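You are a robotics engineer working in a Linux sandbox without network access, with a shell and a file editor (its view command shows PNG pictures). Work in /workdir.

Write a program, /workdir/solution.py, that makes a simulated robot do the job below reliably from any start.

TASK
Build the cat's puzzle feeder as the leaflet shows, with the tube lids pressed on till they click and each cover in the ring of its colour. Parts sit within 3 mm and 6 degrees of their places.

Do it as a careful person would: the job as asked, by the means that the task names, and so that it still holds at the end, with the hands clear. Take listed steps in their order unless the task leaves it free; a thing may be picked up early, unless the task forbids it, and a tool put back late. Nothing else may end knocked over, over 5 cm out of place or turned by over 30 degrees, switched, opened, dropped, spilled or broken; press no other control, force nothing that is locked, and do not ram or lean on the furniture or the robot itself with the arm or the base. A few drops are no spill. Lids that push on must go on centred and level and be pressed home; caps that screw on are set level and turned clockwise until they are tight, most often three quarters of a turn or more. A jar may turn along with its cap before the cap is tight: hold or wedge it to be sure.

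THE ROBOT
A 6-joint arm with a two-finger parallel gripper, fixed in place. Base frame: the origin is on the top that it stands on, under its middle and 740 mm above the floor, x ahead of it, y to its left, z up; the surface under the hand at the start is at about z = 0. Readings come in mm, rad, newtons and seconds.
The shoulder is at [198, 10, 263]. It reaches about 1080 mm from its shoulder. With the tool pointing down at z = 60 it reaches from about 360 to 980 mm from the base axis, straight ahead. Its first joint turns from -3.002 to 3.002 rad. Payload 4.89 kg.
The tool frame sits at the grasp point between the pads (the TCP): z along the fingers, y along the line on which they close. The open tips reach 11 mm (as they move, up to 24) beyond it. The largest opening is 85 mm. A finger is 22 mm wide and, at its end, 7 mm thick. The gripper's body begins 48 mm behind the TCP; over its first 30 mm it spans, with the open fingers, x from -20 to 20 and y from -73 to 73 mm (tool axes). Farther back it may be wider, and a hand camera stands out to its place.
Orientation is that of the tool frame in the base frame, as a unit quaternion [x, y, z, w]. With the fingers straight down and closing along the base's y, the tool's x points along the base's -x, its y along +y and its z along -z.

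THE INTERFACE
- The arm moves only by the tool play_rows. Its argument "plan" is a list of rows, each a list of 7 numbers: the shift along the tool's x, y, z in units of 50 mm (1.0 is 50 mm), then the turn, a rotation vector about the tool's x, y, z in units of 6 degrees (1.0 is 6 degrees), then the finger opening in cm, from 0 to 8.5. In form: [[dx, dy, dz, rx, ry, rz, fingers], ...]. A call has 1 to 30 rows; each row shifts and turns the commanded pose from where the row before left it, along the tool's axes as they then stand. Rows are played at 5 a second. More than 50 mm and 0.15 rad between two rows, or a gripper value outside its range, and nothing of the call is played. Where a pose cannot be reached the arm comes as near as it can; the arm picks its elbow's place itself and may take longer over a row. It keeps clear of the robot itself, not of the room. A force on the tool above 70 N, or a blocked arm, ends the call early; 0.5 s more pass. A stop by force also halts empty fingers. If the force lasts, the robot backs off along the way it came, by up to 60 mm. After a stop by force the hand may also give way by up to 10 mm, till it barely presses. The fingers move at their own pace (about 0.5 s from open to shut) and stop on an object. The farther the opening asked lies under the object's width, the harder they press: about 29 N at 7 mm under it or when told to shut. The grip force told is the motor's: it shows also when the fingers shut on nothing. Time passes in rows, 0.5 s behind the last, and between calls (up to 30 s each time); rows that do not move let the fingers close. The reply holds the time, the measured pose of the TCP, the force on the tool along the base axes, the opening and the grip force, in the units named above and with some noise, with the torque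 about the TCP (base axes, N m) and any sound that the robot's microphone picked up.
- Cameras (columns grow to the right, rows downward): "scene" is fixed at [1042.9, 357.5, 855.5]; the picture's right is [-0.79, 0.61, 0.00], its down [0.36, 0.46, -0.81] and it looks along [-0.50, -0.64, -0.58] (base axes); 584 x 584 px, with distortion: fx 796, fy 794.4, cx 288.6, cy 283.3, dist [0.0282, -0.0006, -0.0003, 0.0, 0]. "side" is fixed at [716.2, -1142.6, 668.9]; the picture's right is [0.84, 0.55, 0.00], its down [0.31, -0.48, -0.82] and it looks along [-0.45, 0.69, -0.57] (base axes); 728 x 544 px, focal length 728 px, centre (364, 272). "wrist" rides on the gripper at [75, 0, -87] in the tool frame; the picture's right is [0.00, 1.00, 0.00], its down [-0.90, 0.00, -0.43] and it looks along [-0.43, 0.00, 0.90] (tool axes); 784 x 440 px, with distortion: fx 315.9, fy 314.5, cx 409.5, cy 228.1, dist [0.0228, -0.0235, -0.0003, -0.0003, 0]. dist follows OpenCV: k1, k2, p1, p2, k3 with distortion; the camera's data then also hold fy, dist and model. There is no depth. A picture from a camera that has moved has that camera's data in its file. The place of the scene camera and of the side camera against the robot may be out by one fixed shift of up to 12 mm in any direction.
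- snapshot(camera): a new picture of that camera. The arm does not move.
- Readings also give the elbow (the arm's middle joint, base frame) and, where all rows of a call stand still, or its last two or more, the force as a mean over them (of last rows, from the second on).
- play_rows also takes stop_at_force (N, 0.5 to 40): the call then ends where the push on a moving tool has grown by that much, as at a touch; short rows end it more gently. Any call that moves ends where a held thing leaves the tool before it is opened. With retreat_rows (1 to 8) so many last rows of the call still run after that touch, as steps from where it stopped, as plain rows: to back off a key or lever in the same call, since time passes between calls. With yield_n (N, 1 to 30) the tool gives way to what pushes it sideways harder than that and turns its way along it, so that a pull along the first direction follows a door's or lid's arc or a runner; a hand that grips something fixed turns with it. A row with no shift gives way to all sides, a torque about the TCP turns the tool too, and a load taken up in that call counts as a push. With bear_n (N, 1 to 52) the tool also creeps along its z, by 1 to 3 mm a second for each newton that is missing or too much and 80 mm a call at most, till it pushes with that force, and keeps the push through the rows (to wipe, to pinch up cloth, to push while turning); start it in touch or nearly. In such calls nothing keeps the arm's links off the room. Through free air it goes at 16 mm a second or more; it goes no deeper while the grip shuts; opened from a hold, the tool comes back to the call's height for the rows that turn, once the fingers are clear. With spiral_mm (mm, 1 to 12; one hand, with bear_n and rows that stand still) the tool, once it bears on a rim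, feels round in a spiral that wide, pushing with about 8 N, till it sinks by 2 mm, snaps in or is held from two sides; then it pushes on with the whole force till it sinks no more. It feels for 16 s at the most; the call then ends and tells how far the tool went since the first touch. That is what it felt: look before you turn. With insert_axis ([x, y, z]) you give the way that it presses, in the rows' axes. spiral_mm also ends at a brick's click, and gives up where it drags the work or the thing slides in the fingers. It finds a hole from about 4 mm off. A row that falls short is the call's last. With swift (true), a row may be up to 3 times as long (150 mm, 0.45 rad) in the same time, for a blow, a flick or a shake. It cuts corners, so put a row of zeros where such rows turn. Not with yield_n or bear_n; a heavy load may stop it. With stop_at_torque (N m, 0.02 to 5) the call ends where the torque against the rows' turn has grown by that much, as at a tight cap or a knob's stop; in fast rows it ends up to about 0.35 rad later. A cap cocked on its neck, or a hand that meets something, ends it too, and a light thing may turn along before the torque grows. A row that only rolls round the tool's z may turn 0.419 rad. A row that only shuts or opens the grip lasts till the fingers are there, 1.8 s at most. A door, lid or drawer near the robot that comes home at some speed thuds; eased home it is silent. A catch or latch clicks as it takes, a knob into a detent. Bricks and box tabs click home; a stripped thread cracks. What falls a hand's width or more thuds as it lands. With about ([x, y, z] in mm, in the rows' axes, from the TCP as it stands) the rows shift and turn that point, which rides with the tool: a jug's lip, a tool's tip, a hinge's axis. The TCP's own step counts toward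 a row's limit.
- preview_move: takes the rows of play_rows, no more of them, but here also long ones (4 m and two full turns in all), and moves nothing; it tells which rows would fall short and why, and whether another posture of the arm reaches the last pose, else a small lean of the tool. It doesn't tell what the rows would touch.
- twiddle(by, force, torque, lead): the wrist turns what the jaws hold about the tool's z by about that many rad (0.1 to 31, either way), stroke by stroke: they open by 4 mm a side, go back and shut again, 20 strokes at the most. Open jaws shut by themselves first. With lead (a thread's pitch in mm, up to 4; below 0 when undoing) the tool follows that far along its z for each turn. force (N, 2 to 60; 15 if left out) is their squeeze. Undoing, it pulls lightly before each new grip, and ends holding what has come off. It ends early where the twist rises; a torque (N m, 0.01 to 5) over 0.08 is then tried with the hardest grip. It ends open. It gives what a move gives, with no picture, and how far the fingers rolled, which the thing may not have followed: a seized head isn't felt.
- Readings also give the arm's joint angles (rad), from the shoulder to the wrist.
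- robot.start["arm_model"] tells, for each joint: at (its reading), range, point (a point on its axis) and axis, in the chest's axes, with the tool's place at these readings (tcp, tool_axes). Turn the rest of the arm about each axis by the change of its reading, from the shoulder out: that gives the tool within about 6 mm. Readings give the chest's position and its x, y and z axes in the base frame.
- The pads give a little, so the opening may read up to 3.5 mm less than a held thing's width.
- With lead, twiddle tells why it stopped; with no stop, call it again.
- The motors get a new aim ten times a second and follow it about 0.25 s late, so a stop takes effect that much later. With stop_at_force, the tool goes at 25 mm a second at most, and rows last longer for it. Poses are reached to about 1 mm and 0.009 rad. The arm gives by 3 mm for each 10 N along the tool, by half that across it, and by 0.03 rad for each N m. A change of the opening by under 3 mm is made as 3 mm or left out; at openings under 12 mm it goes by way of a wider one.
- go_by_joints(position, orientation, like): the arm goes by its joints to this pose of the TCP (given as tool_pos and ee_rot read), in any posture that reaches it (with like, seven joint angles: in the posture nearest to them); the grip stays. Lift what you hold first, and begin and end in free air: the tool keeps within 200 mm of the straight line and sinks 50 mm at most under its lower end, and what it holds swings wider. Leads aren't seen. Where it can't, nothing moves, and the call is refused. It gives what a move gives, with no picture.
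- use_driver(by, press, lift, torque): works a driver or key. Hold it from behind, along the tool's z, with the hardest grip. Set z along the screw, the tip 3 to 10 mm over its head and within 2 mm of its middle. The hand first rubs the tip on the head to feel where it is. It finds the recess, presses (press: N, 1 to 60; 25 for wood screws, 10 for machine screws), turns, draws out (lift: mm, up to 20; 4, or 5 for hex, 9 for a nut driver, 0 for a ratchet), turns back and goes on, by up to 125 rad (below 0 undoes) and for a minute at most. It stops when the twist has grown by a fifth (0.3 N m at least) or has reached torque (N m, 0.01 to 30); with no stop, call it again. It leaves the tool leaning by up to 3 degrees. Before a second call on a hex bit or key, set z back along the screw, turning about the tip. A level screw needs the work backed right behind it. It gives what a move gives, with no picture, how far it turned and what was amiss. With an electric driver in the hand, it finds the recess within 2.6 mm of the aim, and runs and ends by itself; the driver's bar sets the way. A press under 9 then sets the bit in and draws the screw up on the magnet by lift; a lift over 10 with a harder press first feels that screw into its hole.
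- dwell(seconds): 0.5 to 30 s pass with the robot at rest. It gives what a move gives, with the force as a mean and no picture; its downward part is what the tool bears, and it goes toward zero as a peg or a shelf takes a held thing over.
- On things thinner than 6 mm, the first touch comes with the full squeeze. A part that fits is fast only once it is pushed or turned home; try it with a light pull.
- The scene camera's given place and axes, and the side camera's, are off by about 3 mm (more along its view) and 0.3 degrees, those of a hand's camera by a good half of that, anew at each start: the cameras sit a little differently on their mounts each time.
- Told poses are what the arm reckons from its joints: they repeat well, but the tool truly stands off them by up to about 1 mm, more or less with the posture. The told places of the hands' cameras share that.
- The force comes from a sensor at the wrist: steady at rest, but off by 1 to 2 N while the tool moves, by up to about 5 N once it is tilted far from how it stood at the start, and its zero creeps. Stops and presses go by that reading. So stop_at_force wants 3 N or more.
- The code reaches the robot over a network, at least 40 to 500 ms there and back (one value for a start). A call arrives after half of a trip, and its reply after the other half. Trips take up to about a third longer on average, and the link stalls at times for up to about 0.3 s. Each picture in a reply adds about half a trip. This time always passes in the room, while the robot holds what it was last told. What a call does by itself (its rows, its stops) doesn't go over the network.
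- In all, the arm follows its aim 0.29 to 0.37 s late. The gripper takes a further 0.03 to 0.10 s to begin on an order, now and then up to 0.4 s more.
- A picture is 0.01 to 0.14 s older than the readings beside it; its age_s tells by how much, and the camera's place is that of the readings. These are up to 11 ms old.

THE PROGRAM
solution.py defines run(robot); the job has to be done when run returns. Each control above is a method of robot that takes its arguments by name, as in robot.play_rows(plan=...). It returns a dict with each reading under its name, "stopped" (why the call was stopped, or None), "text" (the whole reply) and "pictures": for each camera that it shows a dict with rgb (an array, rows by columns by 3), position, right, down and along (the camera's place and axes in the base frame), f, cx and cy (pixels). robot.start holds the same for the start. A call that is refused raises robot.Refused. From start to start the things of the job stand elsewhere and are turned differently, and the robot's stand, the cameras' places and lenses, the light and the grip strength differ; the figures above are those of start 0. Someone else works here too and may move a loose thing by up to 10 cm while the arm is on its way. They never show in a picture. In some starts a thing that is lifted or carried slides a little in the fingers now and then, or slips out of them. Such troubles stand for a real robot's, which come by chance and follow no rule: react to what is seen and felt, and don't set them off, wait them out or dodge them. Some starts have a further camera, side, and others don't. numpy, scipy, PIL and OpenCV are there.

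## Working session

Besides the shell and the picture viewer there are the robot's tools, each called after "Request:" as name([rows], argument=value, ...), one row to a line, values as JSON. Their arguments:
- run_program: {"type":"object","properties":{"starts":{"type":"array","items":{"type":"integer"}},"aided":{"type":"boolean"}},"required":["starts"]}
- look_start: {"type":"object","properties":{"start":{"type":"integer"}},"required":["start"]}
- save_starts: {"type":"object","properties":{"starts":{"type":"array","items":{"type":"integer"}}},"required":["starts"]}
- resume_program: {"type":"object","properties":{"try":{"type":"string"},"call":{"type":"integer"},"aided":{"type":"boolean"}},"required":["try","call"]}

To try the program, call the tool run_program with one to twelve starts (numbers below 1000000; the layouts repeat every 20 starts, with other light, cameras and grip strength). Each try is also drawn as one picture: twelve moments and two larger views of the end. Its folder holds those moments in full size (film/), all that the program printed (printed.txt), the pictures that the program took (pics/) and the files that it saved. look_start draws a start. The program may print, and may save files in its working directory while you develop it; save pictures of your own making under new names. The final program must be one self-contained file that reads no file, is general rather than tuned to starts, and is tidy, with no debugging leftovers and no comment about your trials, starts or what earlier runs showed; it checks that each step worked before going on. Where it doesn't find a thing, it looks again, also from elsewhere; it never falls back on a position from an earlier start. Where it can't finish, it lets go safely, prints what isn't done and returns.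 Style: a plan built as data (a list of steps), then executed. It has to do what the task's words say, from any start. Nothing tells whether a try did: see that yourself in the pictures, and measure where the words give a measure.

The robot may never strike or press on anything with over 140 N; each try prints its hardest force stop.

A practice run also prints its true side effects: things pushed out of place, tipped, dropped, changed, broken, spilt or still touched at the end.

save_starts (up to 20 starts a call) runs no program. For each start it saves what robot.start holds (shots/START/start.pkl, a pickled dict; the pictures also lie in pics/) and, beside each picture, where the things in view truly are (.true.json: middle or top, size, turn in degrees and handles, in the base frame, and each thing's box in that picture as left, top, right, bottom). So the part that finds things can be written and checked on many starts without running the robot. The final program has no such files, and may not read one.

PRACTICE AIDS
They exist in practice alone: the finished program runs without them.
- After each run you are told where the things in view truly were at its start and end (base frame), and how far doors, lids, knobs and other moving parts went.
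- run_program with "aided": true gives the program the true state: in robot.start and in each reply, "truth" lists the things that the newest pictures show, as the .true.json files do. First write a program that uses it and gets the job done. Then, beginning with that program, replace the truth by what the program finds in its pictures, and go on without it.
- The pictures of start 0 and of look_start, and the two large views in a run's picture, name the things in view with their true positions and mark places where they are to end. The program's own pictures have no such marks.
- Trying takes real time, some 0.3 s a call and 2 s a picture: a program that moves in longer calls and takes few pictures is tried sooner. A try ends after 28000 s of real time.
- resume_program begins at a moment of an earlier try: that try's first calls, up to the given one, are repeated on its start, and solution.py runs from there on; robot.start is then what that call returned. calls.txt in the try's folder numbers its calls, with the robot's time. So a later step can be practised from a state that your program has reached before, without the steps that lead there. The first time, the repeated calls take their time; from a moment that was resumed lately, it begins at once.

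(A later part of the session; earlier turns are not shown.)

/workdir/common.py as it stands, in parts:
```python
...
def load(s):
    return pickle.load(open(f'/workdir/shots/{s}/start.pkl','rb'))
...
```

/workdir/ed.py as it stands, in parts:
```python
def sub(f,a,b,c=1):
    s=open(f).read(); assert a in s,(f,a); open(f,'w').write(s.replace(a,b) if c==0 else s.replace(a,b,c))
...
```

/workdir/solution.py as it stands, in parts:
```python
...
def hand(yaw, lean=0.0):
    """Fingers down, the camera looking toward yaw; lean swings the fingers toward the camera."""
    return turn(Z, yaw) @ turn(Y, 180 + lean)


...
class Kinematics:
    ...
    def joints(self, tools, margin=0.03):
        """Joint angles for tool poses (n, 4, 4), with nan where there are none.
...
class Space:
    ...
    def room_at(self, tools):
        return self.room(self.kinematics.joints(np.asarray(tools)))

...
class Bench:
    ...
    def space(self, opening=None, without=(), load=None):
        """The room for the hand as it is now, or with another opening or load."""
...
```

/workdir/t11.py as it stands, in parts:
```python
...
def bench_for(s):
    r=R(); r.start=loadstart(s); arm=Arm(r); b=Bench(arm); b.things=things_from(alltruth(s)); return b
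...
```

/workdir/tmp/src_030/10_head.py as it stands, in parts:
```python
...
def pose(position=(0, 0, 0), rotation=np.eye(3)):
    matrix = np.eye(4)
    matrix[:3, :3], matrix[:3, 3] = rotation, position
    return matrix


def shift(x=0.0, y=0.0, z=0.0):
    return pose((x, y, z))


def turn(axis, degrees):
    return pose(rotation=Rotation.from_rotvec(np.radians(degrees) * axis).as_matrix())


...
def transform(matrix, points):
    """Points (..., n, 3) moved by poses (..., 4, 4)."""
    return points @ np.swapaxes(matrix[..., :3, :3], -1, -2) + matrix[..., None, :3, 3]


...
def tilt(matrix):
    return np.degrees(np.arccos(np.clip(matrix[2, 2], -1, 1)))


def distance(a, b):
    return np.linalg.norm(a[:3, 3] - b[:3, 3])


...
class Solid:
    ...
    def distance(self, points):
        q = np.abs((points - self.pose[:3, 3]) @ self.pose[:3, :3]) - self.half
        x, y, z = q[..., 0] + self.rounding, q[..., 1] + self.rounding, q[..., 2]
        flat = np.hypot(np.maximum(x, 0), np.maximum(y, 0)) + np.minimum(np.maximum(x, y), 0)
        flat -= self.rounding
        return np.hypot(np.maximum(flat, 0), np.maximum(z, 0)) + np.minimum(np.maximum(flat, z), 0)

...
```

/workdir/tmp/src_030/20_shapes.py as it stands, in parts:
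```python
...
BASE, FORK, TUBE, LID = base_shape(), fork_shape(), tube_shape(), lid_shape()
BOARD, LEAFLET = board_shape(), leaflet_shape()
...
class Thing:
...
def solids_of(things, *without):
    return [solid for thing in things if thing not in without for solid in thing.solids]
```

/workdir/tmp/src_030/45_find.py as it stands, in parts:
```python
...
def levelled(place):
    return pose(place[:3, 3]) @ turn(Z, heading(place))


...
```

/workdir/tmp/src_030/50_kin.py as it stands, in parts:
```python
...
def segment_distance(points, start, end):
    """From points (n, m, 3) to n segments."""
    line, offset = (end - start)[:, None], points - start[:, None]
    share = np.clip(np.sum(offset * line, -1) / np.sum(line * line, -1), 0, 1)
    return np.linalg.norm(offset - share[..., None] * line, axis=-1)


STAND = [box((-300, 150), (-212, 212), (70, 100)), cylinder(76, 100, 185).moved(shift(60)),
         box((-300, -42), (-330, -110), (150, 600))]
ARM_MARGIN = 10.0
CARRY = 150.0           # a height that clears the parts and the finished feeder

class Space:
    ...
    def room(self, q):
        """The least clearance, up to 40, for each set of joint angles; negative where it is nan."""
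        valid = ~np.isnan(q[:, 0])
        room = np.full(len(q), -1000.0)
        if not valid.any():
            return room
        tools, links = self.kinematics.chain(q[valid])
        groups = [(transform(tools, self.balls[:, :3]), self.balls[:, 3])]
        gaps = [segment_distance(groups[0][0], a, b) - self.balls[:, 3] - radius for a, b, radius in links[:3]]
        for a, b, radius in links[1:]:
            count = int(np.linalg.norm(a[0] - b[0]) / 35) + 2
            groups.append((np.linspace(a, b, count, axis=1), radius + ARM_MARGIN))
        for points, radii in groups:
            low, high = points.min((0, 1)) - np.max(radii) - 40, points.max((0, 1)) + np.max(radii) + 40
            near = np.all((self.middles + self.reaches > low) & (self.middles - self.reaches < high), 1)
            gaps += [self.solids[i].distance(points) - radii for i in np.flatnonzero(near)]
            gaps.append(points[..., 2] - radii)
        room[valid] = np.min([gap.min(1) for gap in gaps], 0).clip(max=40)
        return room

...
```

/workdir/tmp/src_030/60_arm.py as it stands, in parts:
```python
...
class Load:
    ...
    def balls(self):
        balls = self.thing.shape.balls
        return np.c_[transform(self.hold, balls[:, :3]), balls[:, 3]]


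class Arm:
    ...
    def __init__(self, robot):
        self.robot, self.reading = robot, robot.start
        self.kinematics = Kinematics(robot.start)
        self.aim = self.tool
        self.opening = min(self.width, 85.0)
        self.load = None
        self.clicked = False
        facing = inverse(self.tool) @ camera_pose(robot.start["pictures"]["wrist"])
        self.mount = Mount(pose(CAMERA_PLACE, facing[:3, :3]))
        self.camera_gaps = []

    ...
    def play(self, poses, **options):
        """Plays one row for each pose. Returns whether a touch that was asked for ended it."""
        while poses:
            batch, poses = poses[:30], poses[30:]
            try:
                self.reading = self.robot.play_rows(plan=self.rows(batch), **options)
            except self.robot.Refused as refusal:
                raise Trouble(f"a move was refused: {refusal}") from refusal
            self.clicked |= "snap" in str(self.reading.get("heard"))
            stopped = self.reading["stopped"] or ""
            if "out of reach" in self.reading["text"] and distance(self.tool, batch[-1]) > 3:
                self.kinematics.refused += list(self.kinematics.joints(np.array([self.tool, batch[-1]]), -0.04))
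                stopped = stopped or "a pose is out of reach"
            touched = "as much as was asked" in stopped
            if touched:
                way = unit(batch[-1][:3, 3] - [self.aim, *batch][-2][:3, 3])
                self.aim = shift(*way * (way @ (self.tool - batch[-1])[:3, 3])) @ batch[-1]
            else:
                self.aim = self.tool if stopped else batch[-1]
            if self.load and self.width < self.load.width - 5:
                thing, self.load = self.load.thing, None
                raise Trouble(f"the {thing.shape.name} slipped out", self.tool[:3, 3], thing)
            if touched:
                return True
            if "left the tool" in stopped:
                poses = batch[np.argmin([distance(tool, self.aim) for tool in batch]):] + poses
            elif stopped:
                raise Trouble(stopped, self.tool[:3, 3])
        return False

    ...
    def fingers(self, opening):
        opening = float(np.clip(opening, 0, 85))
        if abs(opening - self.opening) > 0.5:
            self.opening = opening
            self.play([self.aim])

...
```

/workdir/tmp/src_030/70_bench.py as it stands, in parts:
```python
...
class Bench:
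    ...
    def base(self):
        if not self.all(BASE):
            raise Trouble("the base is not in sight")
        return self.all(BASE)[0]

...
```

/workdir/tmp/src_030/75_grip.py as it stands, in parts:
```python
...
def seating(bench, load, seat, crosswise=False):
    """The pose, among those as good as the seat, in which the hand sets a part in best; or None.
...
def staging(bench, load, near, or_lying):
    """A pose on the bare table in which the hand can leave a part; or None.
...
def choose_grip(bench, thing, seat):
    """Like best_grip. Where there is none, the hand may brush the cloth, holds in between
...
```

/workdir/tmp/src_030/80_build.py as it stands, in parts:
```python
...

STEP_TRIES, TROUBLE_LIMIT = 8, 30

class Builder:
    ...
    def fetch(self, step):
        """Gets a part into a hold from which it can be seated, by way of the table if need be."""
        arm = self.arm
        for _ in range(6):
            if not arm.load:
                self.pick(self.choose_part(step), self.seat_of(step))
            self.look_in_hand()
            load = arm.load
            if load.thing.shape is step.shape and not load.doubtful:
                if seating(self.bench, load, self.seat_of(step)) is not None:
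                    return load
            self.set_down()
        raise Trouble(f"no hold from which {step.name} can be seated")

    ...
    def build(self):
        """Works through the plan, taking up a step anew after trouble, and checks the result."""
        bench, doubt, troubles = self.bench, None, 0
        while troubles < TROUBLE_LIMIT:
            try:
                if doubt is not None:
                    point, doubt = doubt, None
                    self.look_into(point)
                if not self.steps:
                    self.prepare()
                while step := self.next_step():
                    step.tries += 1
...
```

```bash
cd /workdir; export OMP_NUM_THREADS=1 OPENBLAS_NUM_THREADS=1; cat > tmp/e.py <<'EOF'
from ed import *
f='src/50_kin.py'
sub(f,"ARM_MARGIN = 10.0\n","ARM_MARGIN = 10.0       # between the arm's links and the things\nSELF_MARGIN = 30.0      # between the hand and the arm's own links\n")
sub(f,"""        gaps = [segment_distance(groups[0][0], a, b) - self.balls[:, 3] - radius for a, b, radius in links[:3]]
""","""        gaps = [segment_distance(groups[0][0], a, b) - self.balls[:, 3] - radius - SELF_MARGIN
                for a, b, radius in links[:3]]
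""")
f='src/60_arm.py'
sub(f,"""        self.clicked = False
        facing""","""        self.clicked = False
        self.jams = 0           # how often it was blocked or stopped by its force limit
        facing""")
sub(f,"""            stopped = self.reading["stopped"] or ""
""","""            stopped = self.reading["stopped"] or ""
            self.jams += "blocked" in stopped or "passed its limit" in stopped
""")
f='src/80_build.py'
sub(f,"STEP_TRIES, TROUBLE_LIMIT = 8, 30","STEP_TRIES, TROUBLE_LIMIT, JAM_LIMIT = 8, 30, 3")
sub(f,"while troubles < TROUBLE_LIMIT:","while troubles < TROUBLE_LIMIT and self.arm.jams < JAM_LIMIT:")
sub(f,"""        if not arm.load:
            arm.fingers(max(arm.opening, arm.width + 8))
""","""        if not arm.load and (arm.reading["finger_force"] > 3 or arm.width > arm.opening + 2):
            arm.fingers(arm.width + 8)
""")
EOF
PYTHONPATH=. python3 tmp/e.py; python3 mkfinal.py solution.py; ./build.sh sol.py; timeout 20 python3 -c "import solution; print('ok')"; head -30 t11.py | cut -c1-200; echo ...; head -40 t49.py | cut -c1-200
```

```text
2067 lines
ok
from ds import *
from common import load as loadstart
from feas import alltruth
import sys,time
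class R: pass
def bench_for(s):
    r=R(); r.start=loadstart(s); arm=Arm(r); b=Bench(arm); b.things=things_from(alltruth(s)); return b
if __name__=='__main__':
  for s in map(int,sys.argv[1:]):
    b=bench_for(s); B=b.base.pose; out=[]; t0=time.time()
    seats={FORK:[B@shift(x,y,6) for x,y in SLOTS],TUBE:[B@shift(x,40,54) for x in (-62,0,62)],LID:[B@shift(x,40,122) for x in (-62,0,62)]}
    for c,w in zip(('blue','red','green'),WELLS): seats[COVERS[c]]=[B@shift(*w,17)]
    for sh,S in seats.items():
        for seat in S:
            for t in sorted([t for t in b.all(sh) if not t.placed],key=lambda t:distance(t.pose,seat)):
                L=choose_grip(b,t,seat)
                if L: break
            else: out.append('NONE %s %s'%(sh.name,t.pose[:3,3])); t.pose=seat; t.placed=True; continue
            tool=t.pose@inverse(L.hold); lean=180-tilt(tool); rel=180-tilt(L.hold)
            w=b.space(L.width+12).way(b.arm.aim if b.arm.aim[2,3]>300 else shift(z=100)@b.arm.aim,tool@shift(z=-HOVER))
            direct=seating(b,L,seat) is not None
            if lean>1 or not direct or w is None: out.append('%s(%d,%d) lean%d rel%d %s%s'%(sh.name,*t.pose[:2,3],lean,rel,'direct' if direct else 'stage',' NOWAY' if w is None else ''))
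            t.pose=seat; t.placed=True; b.arm.aim=shift(z=300)@B@hand(0)
    print(s,'%.0fs'%(time.time()-t0),'; '.join(out),flush=True)
...
from rv import *
from t11 import bench_for
import time,sys
r=Run(25,109); b=bench_for(9); T=r.things(70); b.things=T; b.cloth=[t for t in T if t.shape.name=='cloth'][0]
th=[t for t in T if t.shape is FORK and not t.placed][0]; seat=b.base.pose@shift(93,40,6)
def solve(th,seat):
    out=[]
    for k in range(5):
        t0=time.time(); L=choose_grip(b,th,seat)
        if L is None: return out+['NONE %.0fs'%(time.time()-t0)]
        if seating(b,L,seat) is not None: return out+['seat']
        P=staging(b,L,th.middle*[1,1,0],True); out.append('t%d/%.0fs'%(tilt(P),time.time()-t0))
        th.pose=P if tilt(P)>65 else levelled(P)@shift(z=-P[2,3])
    return out+['LOOP']
print(solve(th,seat))
rng=np.random.default_rng(int(sys.argv[1])); T.remove(th); import collections; C=collections.Counter()
for i in range(40):
    sh,rest,seat=[(FORK,turn(Y,90),seat),(FORK,turn(X,90),seat),(TUBE,turn(X,90)@turn(Z,30),b.base.pose@shift(-62,40,54)),(COVERS['red'],turn(X,122),b.base.pose@shift(0,-42,17)),(LID,turn(X,180),b.bas
    while True:
        P=shift(rng.uniform(140,600),rng.uniform(-980,-100))@turn(Z,rng.uniform(0,360))@rest@shift(*-sh.middle); P[2,3]-=lowest(sh,P)
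        th=Thing(sh,P); pts=transform(P,sh.balls[:,:3])
        if min(s.distance(pts).min() for s in solids_of(T)+STAND)>1: break
    b.things=T+[th]; m=th.middle.round(); d=min(s.distance(pts).min() for s in solids_of(T)+STAND); o=solve(th,seat); C[sh.name,o[-1][:4],len(o)]+=1
    if o[-1]!='seat': print(sh.name,i%5,m,'gap %.0f'%d,o,flush=True)
print(sorted(C.items()))
```

```bash
cd /workdir; export OMP_NUM_THREADS=1 OPENBLAS_NUM_THREADS=1; cat > t58.py <<'EOF'
from rv import *
from t11 import bench_for
import time,collections
b=bench_for(11); T=[t for t in b.things if t.shape in (BASE,BOARD,LEAFLET) or t.shape.name=='cloth']; seat=b.base.pose@shift(62,40,122)
def solve(th):
    for k in range(4):
        L=choose_grip(b,th,seat)
        if L is None: return 'NONE'
        if seating(b,L,seat) is not None: return 'seat'
        P=staging(b,L,th.middle*[1,1,0],True); th.pose=P if tilt(P)>65 else levelled(P)@shift(z=-P[2,3])
    return 'LOOP'
rng=np.random.default_rng(0); spots=[(550,-163)]+[(rng.uniform(170,600),rng.uniform(-700,-50)) for _ in range(40)]
for x,y in spots:
    P=shift(x,y,13)@turn(X,180); pts=transform(P,LID.balls[:,:3])
    if min(s.distance(pts).min() for s in solids_of(T)+STAND)<3: continue
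    o=[]
    for m in (30.,0.):
        sol.SELF_MARGIN=m; th=Thing(LID,P.copy()); b.things=T+[th]; t0=time.time(); o.append(solve(th)+'/%.0f'%(time.time()-t0))
        if o[0][:4]=='seat': break
    print(round(x),round(y),o,end='; ',flush=True)
EOF
(timeout 150 python3 t11.py $(seq 0 19) > tmp/o1.txt 2>&1 &) ; timeout 150 python3 t58.py; echo; sleep 2; wc -l tmp/o1.txt; grep -n "NONE\|NOWAY\|Error" tmp/o1.txt | cut -c1-250
```

```text
550 -163 ['seat/3']; 188 -689 ['seat/2']; 520 -107 ['seat/3']; 521 -698 ['seat/2']; 539 -678 ['seat/2']; 484 -586 ['seat/2']; 541 -348 ['seat/3']; 182 -619 ['seat/2']; 599 -62 ['seat/2']; 465 -277 ['seat/2']; 466 -447 ['seat/2']; 228 -231 ['seat/4']; 572 -467 ['seat/2']; 206 -159 ['seat/1']; 508 -544 ['seat/2']; 547 -662 ['seat/2']; 269 -666 ['seat/14']; 209 -323 ['seat/7']; 437 -53 ['seat/2']; 578 -401 ['seat/2']; 
20 tmp/o1.txt
18:17 8s fork(305,-865) lean0 rel0 direct NOWAY; fork(171,-875) lean0 rel0 direct NOWAY; fork(139,-931) lean15 rel15 direct NOWAY; tube(325,-320) lean0 rel0 direct NOWAY; tube(221,-277) lean14 rel104 stage NOWAY; tube(324,-232) lean0 rel0 direct NOWA
```

```bash
cd /workdir; export OMP_NUM_THREADS=1 OPENBLAS_NUM_THREADS=1; timeout 60 python3 - <<'EOF'
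from t11 import *
b=bench_for(17); print(b.arm.kinematics.joints(np.array([b.arm.aim, shift(z=300)@b.base.pose@hand(0)]),-0.04), b.space().room_at([b.arm.aim]))
import glob,pickle
F=[c[3]['finger_force'] for d in glob.glob('runs/028_start*') for c in pickle.load(open(d+'/calls.pkl','rb')) if abs(c[3]['grip_width']-c[1]['plan'][-1][6]*10)<1]
print(len(F),np.percentile(F,[50,99,100]))
EOF
diff <(python3 mkfinal.py tmp/x.py >/dev/null; cat tmp/x.py) solution.py && diff tmp/final_030.py solution.py; cp solution.py tmp/final_038.py
```

```text
[[-1.79  0.1   1.74  1.84  1.57 -1.79]
 [  nan   nan   nan   nan   nan   nan]] [-16.32]
1557 [0.1 0.5 1.4]
943c943,944
< ARM_MARGIN = 10.0
---
> ARM_MARGIN = 10.0       # between the arm's links and the things
> SELF_MARGIN = 30.0      # between the hand and the arm's own links
964c965,966
<         gaps = [segment_distance(groups[0][0], a, b) - self.balls[:, 3] - radius for a, b, radius in links[:3]]
---
>         gaps = [segment_distance(groups[0][0], a, b) - self.balls[:, 3] - radius - SELF_MARGIN
>                 for a, b, radius in links[:3]]
1083a1086
>         self.jams = 0           # how often it was blocked or stopped by its force limit
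1110a1114
>             self.jams += "blocked" in stopped or "passed its limit" in stopped
1628c1632
< STEP_TRIES, TROUBLE_LIMIT = 8, 30
---
> STEP_TRIES, TROUBLE_LIMIT, JAM_LIMIT = 8, 30, 3
1990,1991c1994,1995
<         if not arm.load:
<             arm.fingers(max(arm.opening, arm.width + 8))
---
>         if not arm.load and (arm.reading["finger_force"] > 3 or arm.width > arm.opening + 2):
>             arm.fingers(arm.width + 8)
2011c2015
<         while troubles < TROUBLE_LIMIT:
---
>         while troubles < TROUBLE_LIMIT and self.arm.jams < JAM_LIMIT:
```

Request:
run_program(starts=[440,441,444,446,449,451,453,454,457,459])

```text
start 440: the program ran to its end; ended at 877 s after 396 calls; force stops 0; side effects: none; picture: runs/038_start440/film.png
truly, at the start (base frame, mm): puzzle feeder base middle [348.0, -506.0, 12.0], turned 90.0 degrees; bamboo fork middle [214.0, -865.0, 58.0], turned -177.0 degrees; bamboo fork middle [305.0, -815.0, 64.0], turned 90.0 degrees; bamboo fork middle [305.0, -755.0, 64.0], turned 90.0 degrees; bamboo fork middle [476.0, -652.0, 58.0], turned -85.0 degrees; treat tube middle [308.0, -292.0, 45.0], turned 90.0 degrees; treat tube middle [308.0, -204.0, 45.0], turned 90.0 degrees; treat tube middle [308.0, -116.0, 45.0], turned 90.0 degrees; blue well cover middle [203.0, -622.0, 20.0], turned -134.0 degrees; red well cover middle [389.0, -700.0, 26.0], turned 90.0 degrees; green well cover middle [118.0, -774.0, 20.0], turned -55.0 degrees; tube lid middle [527.0, -248.0, 7.0], turned 96.0 degrees; tube lid middle [433.0, -183.0, 19.0], turned -166.0 degrees; tube lid middle [410.0, -66.0, 15.0], turned -100.0 degrees; puzzle feeder leaflet middle [43.0, -506.0, 133.0], turned 91.0 degrees
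truly, at the end (base frame, mm): puzzle feeder base middle [348.0, -506.0, 12.0], turned 90.0 degrees; bamboo fork middle [307.0, -413.0, 64.0], turned -90.0 degrees; bamboo fork middle [308.0, -475.0, 64.0], turned 90.0 degrees; bamboo fork middle [308.0, -599.0, 64.0], turned 90.0 degrees; bamboo fork middle [308.0, -537.0, 64.0], turned -90.0 degrees; treat tube middle [308.0, -569.0, 93.0], turned 90.0 degrees; treat tube middle [308.0, -506.0, 93.0], turned 90.0 degrees; treat tube middle [307.0, -444.0, 93.0], turned 90.0 degrees; blue well cover middle [389.0, -584.0, 37.0], turned -119.0 degrees; red well cover middle [389.0, -506.0, 37.0], turned 76.0 degrees; green well cover middle [389.0, -428.0, 37.0], turned -23.0 degrees; tube lid middle [308.0, -569.0, 128.0], turned 128.0 degrees; tube lid middle [308.0, -506.0, 128.0], turned -135.0 degrees; tube lid middle [307.0, -444.0, 128.0], turned -100.0 degrees

start 441: the program ran to its end; ended at 956 s after 427 calls; force stops 0; side effects: none; picture: runs/038_start441/film.png
truly, at the start (base frame, mm): puzzle feeder base middle [370.0, -553.0, 12.0], turned 85.0 degrees; bamboo fork middle [209.0, -854.0, 58.0], turned -11.0 degrees; bamboo fork middle [305.0, -865.0, 64.0], turned 90.0 degrees; bamboo fork middle [305.0, -805.0, 64.0], turned 90.0 degrees; bamboo fork middle [580.0, -830.0, 58.0], turned 172.0 degrees; treat tube middle [543.0, -235.0, 39.0], turned -84.0 degrees; treat tube middle [307.0, -265.0, 45.0], turned 90.0 degrees; treat tube middle [205.0, -228.0, 39.0], turned 64.0 degrees; blue well cover middle [389.0, -835.0, 26.0], turned 90.0 degrees; red well cover middle [389.0, -750.0, 26.0], turned 90.0 degrees; green well cover middle [596.0, -696.0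, 20.0], turned 60.0 degrees; tube lid middle [383.0, -331.0, 19.0], turned -95.0 degrees; tube lid middle [440.0, -253.0, 17.0], turned -162.0 degrees; tube lid middle [182.0, -141.0, 7.0], turned 159.0 degrees; puzzle feeder leaflet middle [46.0, -586.0, 133.0], turned 94.0 degrees; feeder tube board middle [345.0, -265.0, 6.0], turned 90.0 degrees
truly, at the end (base frame, mm): puzzle feeder base middle [370.0, -553.0, 12.0], turned 85.0 degrees; bamboo fork middle [333.0, -519.0, 64.0], turned 85.0 degrees; bamboo fork middle [328.0, -581.0, 64.0], turned 85.0 degrees; bamboo fork middle [322.0, -643.0, 64.0], turned 85.0 degrees; bamboo fork middle [338.0, -457.0, 64.0], turned 85.0 degrees; treat tube middle [335.0, -488.0, 93.0], turned -94.0 degrees; treat tube middle [326.0, -611.0, 93.0], turned 85.0 degrees; treat tube middle [330.0, -550.0, 93.0], turned 85.0 degrees; blue well cover middle [406.0, -634.0, 37.0], turned 100.0 degrees; red well cover middle [412.0, -557.0, 37.0], turned -108.0 degrees; green well cover middle [418.0, -479.0, 37.0], turned 71.0 degrees; tube lid middle [326.0, -611.0, 128.0], turned -40.0 degrees; tube lid middle [330.0, -550.0, 128.0], turned 100.0 degrees; tube lid middle [335.0, -488.0, 128.0], turned -87.0 degrees; feeder tube board middle [345.0, -265.0, 6.0], turned 90.0 degrees
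the green cover slipped out

start 444: the program ran to its end; ended at 771 s after 366 calls; force stops 0; side effects: none; picture: runs/038_start444/film.png
truly, at the start (base frame, mm): puzzle feeder base middle [325.0, -552.0, 12.0], turned 93.0 degrees; bamboo fork middle [145.0, -826.0, 58.0], turned 147.0 degrees; bamboo fork middle [319.0, -862.0, 64.0], turned 90.0 degrees; bamboo fork middle [319.0, -802.0, 64.0], turned 90.0 degrees; bamboo fork middle [227.0, -728.0, 58.0], turned -138.0 degrees; treat tube middle [307.0, -353.0, 45.0], turned 90.0 degrees; treat tube middle [307.0, -265.0, 45.0], turned 90.0 degrees; treat tube middle [192.0, -332.0, 39.0], turned -121.0 degrees; blue well cover middle [222.0, -853.0, 20.0], turned 105.0 degrees; red well cover middle [403.0, -746.0, 26.0], turned 90.0 degrees; green well cover middle [177.0, -990.0, 20.0], turned 109.0 degrees; tube lid middle [414.0, -224.0, 19.0], turned -60.0 degrees; tube lid middle [540.0, -268.0, 7.0], turned 57.0 degrees; tube lid middle [296.0, -195.0, 19.0], turned 17.0 degrees; feeder tube board middle [345.0, -265.0, 6.0], turned 90.0 degrees; teal t-shirt middle [293.0, 29.0, 34.0], its own corners (two of the hem, then the upper outer ends) [[293.0, 98.0, 2.0], [293.0, 41.0, 1.0], [199.0, 0.0, 1.0], [375.0, 88.0, 5.0]], the middle of its top edge [288.0, -62.0, 2.0], 21% lying open
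truly, at the end (base frame, mm): puzzle feeder base middle [325.0, -552.0, 12.0], turned 93.0 degrees; bamboo fork middle [284.0, -523.0, 64.0], turned 93.0 degrees; bamboo fork middle [281.0, -461.0, 64.0], turned 93.0 degrees; bamboo fork middle [286.0, -585.0, 64.0], turned 93.0 degrees; bamboo fork middle [289.0, -647.0, 64.0], turned -87.0 degrees; treat tube middle [289.0, -616.0, 93.0], turned 93.0 degrees; treat tube middle [282.0, -491.0, 93.0], turned 93.0 degrees; treat tube middle [285.0, -553.0, 93.0], turned -87.0 degrees; blue well cover middle [370.0, -628.0, 37.0], turned 78.0 degrees; red well cover middle [367.0, -551.0, 37.0], turned 93.0 degrees; green well cover middle [363.0, -472.0, 37.0], turned 128.0 degrees; tube lid middle [289.0, -616.0, 128.0], turned -11.0 degrees; tube lid middle [282.0, -491.0, 128.0], turned 90.0 degrees; tube lid middle [285.0, -553.0, 128.0], turned 66.0 degrees; feeder tube board middle [345.0, -265.0, 6.0], turned 90.0 degrees

start 446: the program ran to its end; ended at 776 s after 398 calls; force stops 0; side effects: none; picture: runs/038_start446/film.png
truly, at the start (base frame, mm): puzzle feeder base middle [340.0, -538.0, 12.0], turned 92.0 degrees; bamboo fork middle [198.0, -885.0, 58.0], turned 38.0 degrees; bamboo fork middle [326.0, -863.0, 64.0], turned 83.0 degrees; bamboo fork middle [333.0, -804.0, 64.0], turned 83.0 degrees; bamboo fork middle [482.0, -653.0, 58.0], turned -149.0 degrees; treat tube middle [537.0, -225.0, 39.0], turned -153.0 degrees; treat tube middle [307.0, -265.0, 45.0], turned 90.0 degrees; treat tube middle [234.0, -264.0, 39.0], turned 141.0 degrees; blue well cover middle [211.0, -609.0, 20.0], turned -1.0 degrees; red well cover middle [423.0, -759.0, 26.0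], turned 83.0 degrees; green well cover middle [268.0, -735.0, 22.0], turned 25.0 degrees; tube lid middle [526.0, -353.0, 7.0], turned 4.0 degrees; tube lid middle [380.0, -340.0, 19.0], turned -123.0 degrees; tube lid middle [373.0, -127.0, 15.0], turned -86.0 degrees; puzzle feeder leaflet middle [46.0, -533.0, 133.0], turned 85.0 degrees
truly, at the end (base frame, mm): puzzle feeder base middle [340.0, -538.0, 12.0], turned 92.0 degrees; bamboo fork middle [297.0, -446.0, 64.0], turned 92.0 degrees; bamboo fork middle [299.0, -509.0, 64.0], turned 91.0 degrees; bamboo fork middle [303.0, -632.0, 64.0], turned 92.0 degrees; bamboo fork middle [301.0, -571.0, 64.0], turned -88.0 degrees; treat tube middle [298.0, -478.0, 93.0], turned -89.0 degrees; treat tube middle [302.0, -601.0, 93.0], turned 92.0 degrees; treat tube middle [300.0, -539.0, 93.0], turned -88.0 degrees; blue well cover middle [384.0, -615.0, 37.0], turned 16.0 degrees; red well cover middle [382.0, -537.0, 37.0], turned 54.0 degrees; green well cover middle [380.0, -459.0, 37.0], turned -2.0 degrees; tube lid middle [300.0, -539.0, 128.0], turned 50.0 degrees; tube lid middle [302.0, -601.0, 128.0], turned -61.0 degrees; tube lid middle [298.0, -478.0, 128.0], turned -85.0 degrees; feeder tube board middle [345.0, -265.0, 6.0], turned 90.0 degrees

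start 449: the program ran to its end; ended at 975 s after 474 calls; force stops 0; side effects: none; picture: runs/038_start449/film.png
truly, at the start (base frame, mm): puzzle feeder base middle [322.0, -454.0, 12.0], turned 86.0 degrees; bamboo fork middle [518.0, -856.0, 58.0], turned -135.0 degrees; bamboo fork middle [305.0, -765.0, 64.0], turned 90.0 degrees; bamboo fork middle [305.0, -705.0, 64.0], turned 90.0 degrees; bamboo fork middle [492.0, -595.0, 58.0], turned -46.0 degrees; treat tube middle [545.0, -297.0, 39.0], turned -68.0 degrees; treat tube middle [312.0, -145.0, 45.0], turned 85.0 degrees; treat tube middle [236.0, -165.0, 39.0], turned -10.0 degrees; blue well cover middle [331.0, -937.0, 20.0], turned 92.0 degrees; red well cover middle [389.0, -650.0, 26.0], turned 90.0 degrees; green well cover middle [176.0, -654.0, 20.0], turned -178.0 degrees; tube lid middle [332.0, -257.0, 19.0], turned -155.0 degrees; tube lid middle [409.0, -212.0, 19.0], turned -108.0 degrees; tube lid middle [377.0, -11.0, 15.0], turned 133.0 degrees; puzzle feeder leaflet middle [23.0, -446.0, 133.0], turned 91.0 degrees; feeder fork board middle [345.0, -735.0, 6.0], turned 90.0 degrees
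truly, at the end (base frame, mm): puzzle feeder base middle [322.0, -454.0, 12.0], turned 86.0 degrees; bamboo fork middle [289.0, -359.0, 64.0], turned -94.0 degrees; bamboo fork middle [285.0, -420.0, 64.0], turned 86.0 degrees; bamboo fork middle [275.0, -543.0, 64.0], turned 86.0 degrees; bamboo fork middle [280.0, -482.0, 64.0], turned -94.0 degrees; treat tube middle [278.0, -513.0, 93.0], turned -95.0 degrees; treat tube middle [282.0, -451.0, 93.0], turned 85.0 degrees; treat tube middle [287.0, -390.0, 93.0], turned 86.0 degrees; blue well cover middle [358.0, -535.0, 37.0], turned 104.0 degrees; red well cover middle [364.0, -457.0, 37.0], turned 100.0 degrees; green well cover middle [369.0, -379.0, 37.0], turned -152.0 degrees; tube lid middle [278.0, -513.0, 128.0], turned -105.0 degrees; tube lid middle [282.0, -451.0, 128.0], turned -67.0 degrees; tube lid middle [287.0, -390.0, 128.0], turned 126.0 degrees; feeder fork board middle [345.0, -735.0, 6.0], turned 90.0 degrees
the blue cover slipped out

start 451: the program ran to its end; ended at 820 s after 402 calls; force stops 0; side effects: none; picture: runs/038_start451/film.png
truly, at the start (base frame, mm): puzzle feeder base middle [353.0, -500.0, 12.0], turned 96.0 degrees; bamboo fork middle [582.0, -899.0, 58.0], turned 180.0 degrees; bamboo fork middle [305.0, -815.0, 64.0], turned 90.0 degrees; bamboo fork middle [305.0, -755.0, 64.0], turned 90.0 degrees; bamboo fork middle [499.0, -606.0, 58.0], turned -164.0 degrees; treat tube middle [307.0, -303.0, 45.0], turned 90.0 degrees; treat tube middle [307.0, -215.0, 45.0], turned 90.0 degrees; treat tube middle [467.0, -23.0, 39.0], turned 75.0 degrees; blue well cover middle [389.0, -785.0, 26.0], turned 90.0 degrees; red well cover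 middle [389.0, -700.0, 26.0], turned 90.0 degrees; green well cover middle [493.0, -927.0, 20.0], turned -88.0 degrees; tube lid middle [389.0, -295.0, 19.0], turned 90.0 degrees; tube lid middle [509.0, -255.0, 7.0], turned -37.0 degrees; tube lid middle [169.0, -151.0, 7.0], turned -56.0 degrees; puzzle feeder leaflet middle [27.0, -469.0, 133.0], turned 89.0 degrees
truly, at the end (base frame, mm): puzzle feeder base middle [353.0, -500.0, 12.0], turned 96.0 degrees; bamboo fork middle [304.0, -411.0, 64.0], turned 96.0 degrees; bamboo fork middle [310.0, -473.0, 64.0], turned 95.0 degrees; bamboo fork middle [322.0, -596.0, 64.0], turned 96.0 degrees; bamboo fork middle [316.0, -535.0, 64.0], turned 96.0 degrees; treat tube middle [319.0, -565.0, 93.0], turned 96.0 degrees; treat tube middle [314.0, -503.0, 93.0], turned 95.0 degrees; treat tube middle [307.0, -442.0, 93.0], turned 95.0 degrees; blue well cover middle [402.0, -573.0, 37.0], turned 95.0 degrees; red well cover middle [395.0, -495.0, 37.0], turned 96.0 degrees; green well cover middle [388.0, -418.0, 37.0], turned 84.0 degrees; tube lid middle [319.0, -565.0, 128.0], turned 142.0 degrees; tube lid middle [314.0, -503.0, 128.0], turned 0.0 degrees; tube lid middle [307.0, -442.0, 128.0], turned 69.0 degrees; feeder tube board middle [345.0, -215.0, 6.0], turned 90.0 degrees

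start 453: the program ran to its end; ended at 797 s after 419 calls; force stops 0; side effects: none; picture: runs/038_start453/film.png
truly, at the start (base frame, mm): puzzle feeder base middle [345.0, -500.0, 12.0], turned 90.0 degrees; bamboo fork middle [214.0, -543.0, 58.0], turned -111.0 degrees; bamboo fork middle [305.0, -815.0, 64.0], turned 90.0 degrees; bamboo fork middle [305.0, -755.0, 64.0], turned 90.0 degrees; bamboo fork middle [483.0, -884.0, 58.0], turned -141.0 degrees; treat tube middle [478.0, -385.0, 39.0], turned -106.0 degrees; treat tube middle [307.0, -215.0, 45.0], turned 90.0 degrees; treat tube middle [307.0, -127.0, 45.0], turned 90.0 degrees; blue well cover middle [231.0, -917.0, 22.0], turned 136.0 degrees; red well cover middle [389.0, -700.0, 26.0], turned 90.0 degrees; green well cover middle [543.0, -560.0, 20.0], turned 141.0 degrees; tube lid middle [489.0, -267.0, 7.0], turned -57.0 degrees; tube lid middle [441.0, -179.0, 16.0], turned 128.0 degrees; tube lid middle [172.0, -180.0, 7.0], turned -24.0 degrees; puzzle feeder leaflet middle [42.0, -483.0, 133.0], turned 85.0 degrees
truly, at the end (base frame, mm): puzzle feeder base middle [345.0, -500.0, 12.0], turned 90.0 degrees; bamboo fork middle [305.0, -593.0, 64.0], turned -90.0 degrees; bamboo fork middle [305.0, -469.0, 64.0], turned 90.0 degrees; bamboo fork middle [305.0, -531.0, 64.0], turned 90.0 degrees; bamboo fork middle [305.0, -407.0, 64.0], turned -91.0 degrees; treat tube middle [305.0, -562.0, 93.0], turned -90.0 degrees; treat tube middle [305.0, -500.0, 93.0], turned 90.0 degrees; treat tube middle [305.0, -438.0, 93.0], turned 90.0 degrees; blue well cover middle [387.0, -579.0, 37.0], turned 123.0 degrees; red well cover middle [387.0, -501.0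, 37.0], turned 90.0 degrees; green well cover middle [387.0, -422.0, 37.0], turned 141.0 degrees; tube lid middle [305.0, -562.0, 128.0], turned -13.0 degrees; tube lid middle [305.0, -438.0, 128.0], turned 164.0 degrees; tube lid middle [305.0, -500.0, 128.0], turned 137.0 degrees; feeder tube board middle [345.0, -215.0, 6.0], turned 90.0 degrees
the lid slipped out

start 454: the program ran to its end; ended at 801 s after 403 calls; force stops 0; side effects: none; picture: runs/038_start454/film.png
truly, at the start (base frame, mm): puzzle feeder base middle [329.0, -564.0, 12.0], turned 89.0 degrees; bamboo fork middle [153.0, -936.0, 58.0], turned -73.0 degrees; bamboo fork middle [305.0, -865.0, 64.0], turned 90.0 degrees; bamboo fork middle [305.0, -805.0, 64.0], turned 90.0 degrees; bamboo fork middle [89.0, -849.0, 58.0], turned 155.0 degrees; treat tube middle [560.0, -398.0, 39.0], turned 55.0 degrees; treat tube middle [312.0, -258.0, 45.0], turned 111.0 degrees; treat tube middle [281.0, -176.0, 45.0], turned 111.0 degrees; blue well cover middle [492.0, -675.0, 20.0], turned 28.0 degrees; red well cover middle [389.0, -750.0, 26.0], turned 90.0 degrees; green well cover middle [148.0, -1008.0, 20.0], turned 165.0 degrees; tube lid middle [473.0, -298.0, 15.0], turned -122.0 degrees; tube lid middle [433.0, -224.0, 19.0], turned -84.0 degrees; tube lid middle [154.0, -280.0, 7.0], turned 24.0 degrees; feeder tube board middle [348.0, -245.0, 6.0], turned 111.0 degrees; teal t-shirt middle [293.0, 29.0, 34.0], its own corners (two of the hem, then the upper outer ends) [[293.0, 98.0, 2.0], [293.0, 41.0, 1.0], [199.0, 0.0, 1.0], [375.0, 88.0, 5.0]], the middle of its top edge [288.0, -62.0, 2.0], 21% lying open
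truly, at the end (base frame, mm): puzzle feeder base middle [329.0, -564.0, 12.0], turned 89.0 degrees; bamboo fork middle [290.0, -471.0, 64.0], turned 90.0 degrees; bamboo fork middle [289.0, -595.0, 64.0], turned 90.0 degrees; bamboo fork middle [288.0, -656.0, 64.0], turned 89.0 degrees; bamboo fork middle [289.0, -533.0, 64.0], turned 90.0 degrees; treat tube middle [289.0, -625.0, 93.0], turned 89.0 degrees; treat tube middle [289.0, -563.0, 93.0], turned 90.0 degrees; treat tube middle [289.0, -502.0, 93.0], turned 89.0 degrees; blue well cover middle [370.0, -642.0, 37.0], turned 27.0 degrees; red well cover middle [371.0, -565.0, 37.0], turned 75.0 degrees; green well cover middle [371.0, -486.0, 37.0], turned 74.0 degrees; tube lid middle [289.0, -502.0, 128.0], turned -93.0 degrees; tube lid middle [289.0, -563.0, 128.0], turned -41.0 degrees; tube lid middle [289.0, -625.0, 128.0], turned 142.0 degrees; feeder tube board middle [347.0, -245.0, 6.0], turned 111.0 degrees

start 457: the program ran to its end; ended at 807 s after 417 calls; force stops 0; side effects: none; picture: runs/038_start457/film.png
truly, at the start (base frame, mm): puzzle feeder base middle [316.0, -552.0, 12.0], turned 101.0 degrees; bamboo fork middle [171.0, -875.0, 58.0], turned 72.0 degrees; bamboo fork middle [305.0, -865.0, 64.0], turned 90.0 degrees; bamboo fork middle [305.0, -805.0, 64.0], turned 90.0 degrees; bamboo fork middle [139.0, -931.0, 58.0], turned -119.0 degrees; treat tube middle [325.0, -320.0, 45.0], turned 90.0 degrees; treat tube middle [324.0, -232.0, 45.0], turned 90.0 degrees; treat tube middle [192.0, -252.0, 19.0], turned -131.0 degrees; blue well cover middle [503.0, -767.0, 20.0], turned -109.0 degrees; red well cover middle [389.0, -750.0, 26.0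], turned 90.0 degrees; green well cover middle [535.0, -913.0, 20.0], turned 156.0 degrees; tube lid middle [485.0, -416.0, 7.0], turned 145.0 degrees; tube lid middle [400.0, -294.0, 19.0], turned -84.0 degrees; tube lid middle [432.0, -82.0, 13.0], turned 134.0 degrees; puzzle feeder leaflet middle [48.0, -573.0, 133.0], turned 98.0 degrees; feeder tube board middle [362.0, -232.0, 6.0], turned 90.0 degrees
truly, at the end (base frame, mm): puzzle feeder base middle [316.0, -552.0, 12.0], turned 101.0 degrees; bamboo fork middle [271.0, -529.0, 64.0], turned 101.0 degrees; bamboo fork middle [282.0, -590.0, 64.0], turned 101.0 degrees; bamboo fork middle [294.0, -651.0, 64.0], turned 101.0 degrees; bamboo fork middle [260.0, -468.0, 64.0], turned -79.0 degrees; treat tube middle [288.0, -620.0, 93.0], turned 100.0 degrees; treat tube middle [276.0, -559.0, 93.0], turned 100.0 degrees; treat tube middle [265.0, -498.0, 93.0], turned -80.0 degrees; blue well cover middle [372.0, -621.0, 37.0], turned -98.0 degrees; red well cover middle [358.0, -544.0, 37.0], turned 85.0 degrees; green well cover middle [343.0, -467.0, 37.0], turned 134.0 degrees; tube lid middle [288.0, -620.0, 128.0], turned -174.0 degrees; tube lid middle [276.0, -559.0, 128.0], turned -44.0 degrees; tube lid middle [265.0, -498.0, 128.0], turned 145.0 degrees; feeder tube board middle [362.0, -232.0, 6.0], turned 90.0 degrees
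the green cover is not where it was seen

start 459: the program ran to its end; ended at 782 s after 404 calls; force stops 0; side effects: none; picture: runs/038_start459/film.png
truly, at the start (base frame, mm): puzzle feeder base middle [345.0, -550.0, 12.0], turned 90.0 degrees; bamboo fork middle [209.0, -637.0, 58.0], turned 116.0 degrees; bamboo fork middle [305.0, -865.0, 64.0], turned 90.0 degrees; bamboo fork middle [305.0, -805.0, 64.0], turned 90.0 degrees; bamboo fork middle [221.0, -721.0, 58.0], turned 43.0 degrees; treat tube middle [500.0, -299.0, 39.0], turned 58.0 degrees; treat tube middle [307.0, -265.0, 45.0], turned 90.0 degrees; treat tube middle [372.0, -103.0, 39.0], turned -8.0 degrees; blue well cover middle [517.0, -680.0, 20.0], turned -23.0 degrees; red well cover middle [389.0, -750.0, 26.0], turned 90.0 degrees; green well cover middle [126.0, -980.0, 20.0], turned -59.0 degrees; tube lid middle [425.0, -389.0, 15.0], turned -175.0 degrees; tube lid middle [572.0, -414.0, 7.0], turned -68.0 degrees; tube lid middle [246.0, -340.0, 15.0], turned 57.0 degrees; feeder tube board middle [345.0, -265.0, 6.0], turned 90.0 degrees; teal t-shirt middle [293.0, 29.0, 34.0], its own corners (two of the hem, then the upper outer ends) [[293.0, 98.0, 2.0], [293.0, 41.0, 1.0], [199.0, 0.0, 1.0], [375.0, 88.0, 5.0]], the middle of its top edge [288.0, -62.0, 2.0], 21% lying open
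truly, at the end (base frame, mm): puzzle feeder base middle [345.0, -550.0, 12.0], turned 90.0 degrees; bamboo fork middle [305.0, -643.0, 64.0], turned 90.0 degrees; bamboo fork middle [305.0, -457.0, 64.0], turned 90.0 degrees; bamboo fork middle [305.0, -519.0, 64.0], turned 91.0 degrees; bamboo fork middle [305.0, -581.0, 64.0], turned 90.0 degrees; treat tube middle [305.0, -550.0, 93.0], turned 90.0 degrees; treat tube middle [306.0, -612.0, 93.0], turned 90.0 degrees; treat tube middle [305.0, -489.0, 93.0], turned 90.0 degrees; blue well cover middle [386.0, -628.0, 37.0], turned -83.0 degrees; red well cover middle [387.0, -551.0, 37.0], turned 89.0 degrees; green well cover middle [388.0, -472.0, 37.0], turned -45.0 degrees; tube lid middle [305.0, -489.0, 128.0], turned -135.0 degrees; tube lid middle [305.0, -550.0, 128.0], turned -17.0 degrees; tube lid middle [306.0, -612.0, 128.0], turned 145.0 degrees; feeder tube board middle [345.0, -265.0, 6.0], turned 90.0 degrees
```

```bash
cd /workdir; cmp solution.py tmp/final_038.py && echo same; python3 -c "import ast;ast.parse(open('solution.py').read());print('parses')"; wc -l solution.py; grep -nE "open\(|pickle|truth|imwrite|\.save\(|np\.load" solution.py; ls -d runs/038*; ls runs/038_start449
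```

```text
same
parses
2067 solution.py
runs/038_start440
runs/038_start441
runs/038_start444
runs/038_start446
runs/038_start449
runs/038_start451
runs/038_start453
runs/038_start454
runs/038_start457
runs/038_start459
calls.txt
film
film.png
pics
printed.txt
solution.py
```

View /workdir/runs/038_start449/film.png

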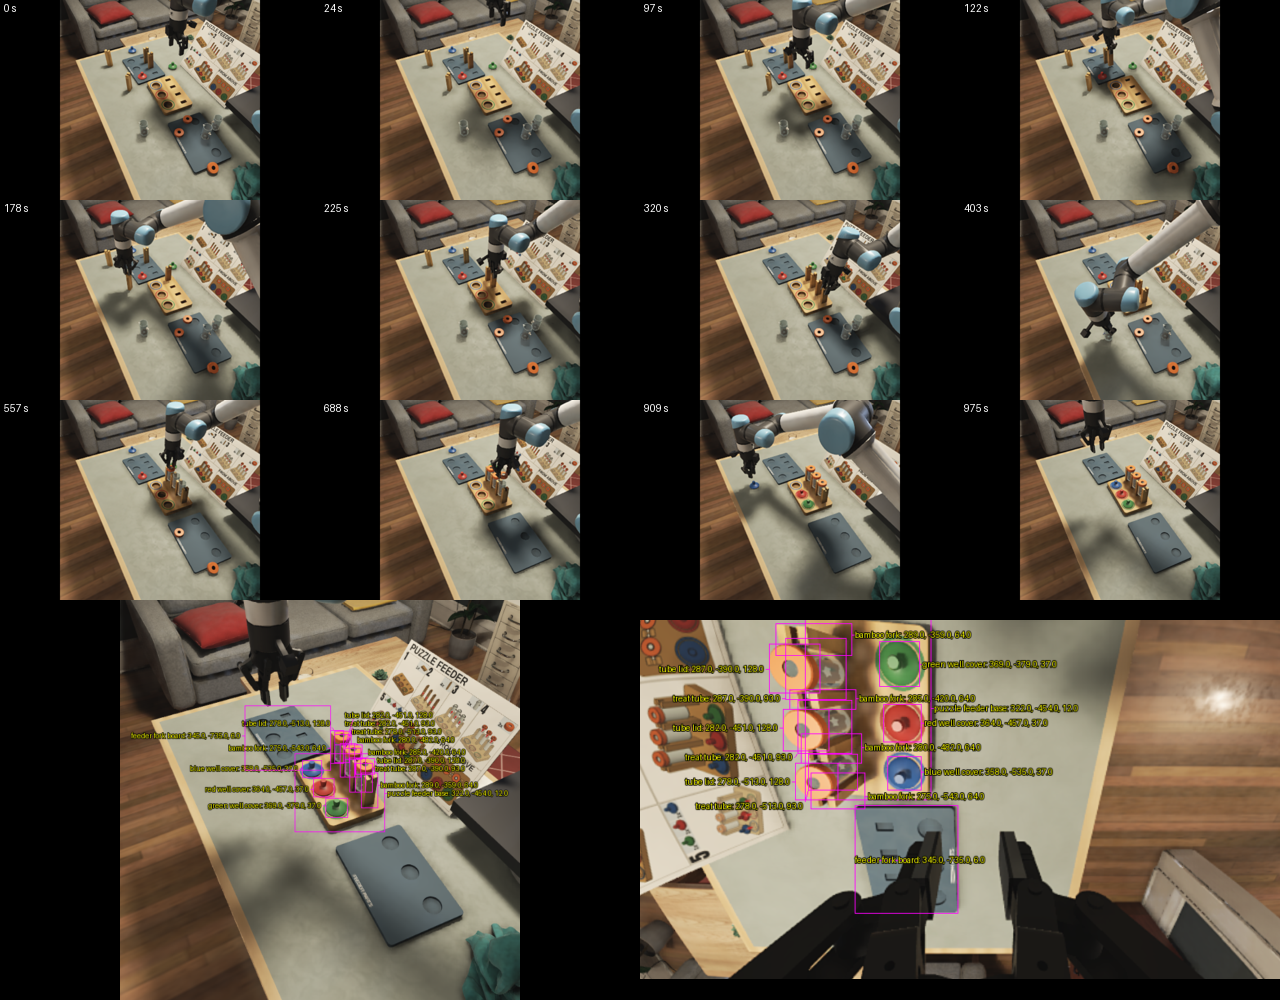

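```bash
cd /workdir; ls runs/038_start449/film | head -30; ls runs/038_start449/pics | head -30; for s in 440 441 444 446 449 451 453 454 457 459; do echo "== $s"; cmp runs/038_start$s/solution.py solution.py; cat runs/038_start$s/printed.txt | tail -12; grep -ci click runs/038_start$s/calls.txt; done
```

```text
00_0s.png
01_24s.png
02_97s.png
03_122s.png
04_178s.png
05_225s.png
06_320s.png
07_403s.png
08_557s.png
09_688s.png
10_909s.png
11_975s.png
000_scene.json
000_scene.png
000_side.json
000_side.png
000_wrist.json
000_wrist.png
004_wrist.json
004_wrist.png
006_wrist.json
006_wrist.png
009_wrist.json
009_wrist.png
012_wrist.json
012_wrist.png
015_wrist.json
015_wrist.png
018_wrist.json
018_wrist.png
020_wrist.json
020_wrist.png
023_wrist.json
023_wrist.png
025_wrist.json
025_wrist.png
028_wrist.json
028_wrist.png
030_wrist.json
030_wrist.png
033_wrist.json
033_wrist.png
== 440
0
== 441
the green cover slipped out
0
== 444
0
== 446
0
== 449
the blue cover slipped out
0
== 451
0
== 453
the lid slipped out
0
== 454
0
== 457
the green cover is not where it was seen
0
== 459
0
```

```bash
cd /workdir; timeout 100 python3 - <<'E'
import glob,cv2,numpy as np
rows=[]
for s in (440,441,444,446,449,451,453,454,457,459):
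    f=sorted(glob.glob(f'runs/038_start{s}/film/*.png'))
    a,b=cv2.imread(f[0]),cv2.imread(f[-1])
    k=a.shape[0]/584
    c=lambda im:cv2.resize(im[int(150*k):int(420*k),int(170*k):int(470*k)],(360,324),interpolation=cv2.INTER_CUBIC)
    t=np.hstack([c(a),c(b)]); cv2.putText(t,str(s),(5,25),0,.9,(0,255,255),2); rows.append(t)
cv2.imwrite('tmp/ends_a.png',np.vstack([np.hstack(rows[0:2]),np.hstack(rows[2:4]),np.hstack(rows[4:6])]))
cv2.imwrite('tmp/ends_b.png',np.vstack([np.hstack(rows[6:8]),np.hstack(rows[8:10])]))
E
head -20 runs/038_start449/calls.txt; grep -n -i click solution.py
```

```text
1 1.6 s play_rows
2 6.1 s play_rows
3 6.5 s snapshot
4 8.7 s play_rows
5 8.9 s snapshot
6 11.8 s play_rows
7 12.0 s snapshot
8 17.2 s play_rows
9 17.5 s snapshot
10 23.7 s play_rows
11 24.0 s snapshot
12 30.2 s play_rows
13 30.5 s snapshot
14 33.5 s play_rows
15 33.8 s snapshot
16 37.2 s play_rows
17 37.4 s snapshot
18 40.1 s play_rows
19 40.3 s snapshot
20 76.7 s play_rows
1085:        self.clicked = False
1112:            self.clicked |= "snap" in str(self.reading.get("heard"))
1835:        if arm.clicked or arm.tool[2, 3] - tool[2, 3] < 2.7:
1849:        arm.clicked = False
1862:        """Presses down till a click, a force or a depth under the line's pose, and eases off.
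1864:        Returns whether it came to the click or the force.
1867:        while not arm.clicked and felt[2] < force and np.linalg.norm(felt[:2]) < 5 + felt[2] / 20:
1873:        return arm.clicked or felt[2] >= force
1982:        self.arm.clicked = False
1984:        home = step.shape is not LID or self.arm.clicked or self.press_lid(part)
1985:        clicked = step.shape is LID and self.arm.clicked
1987:        if not ((self.inspect(step, part) or clicked) and home):
```

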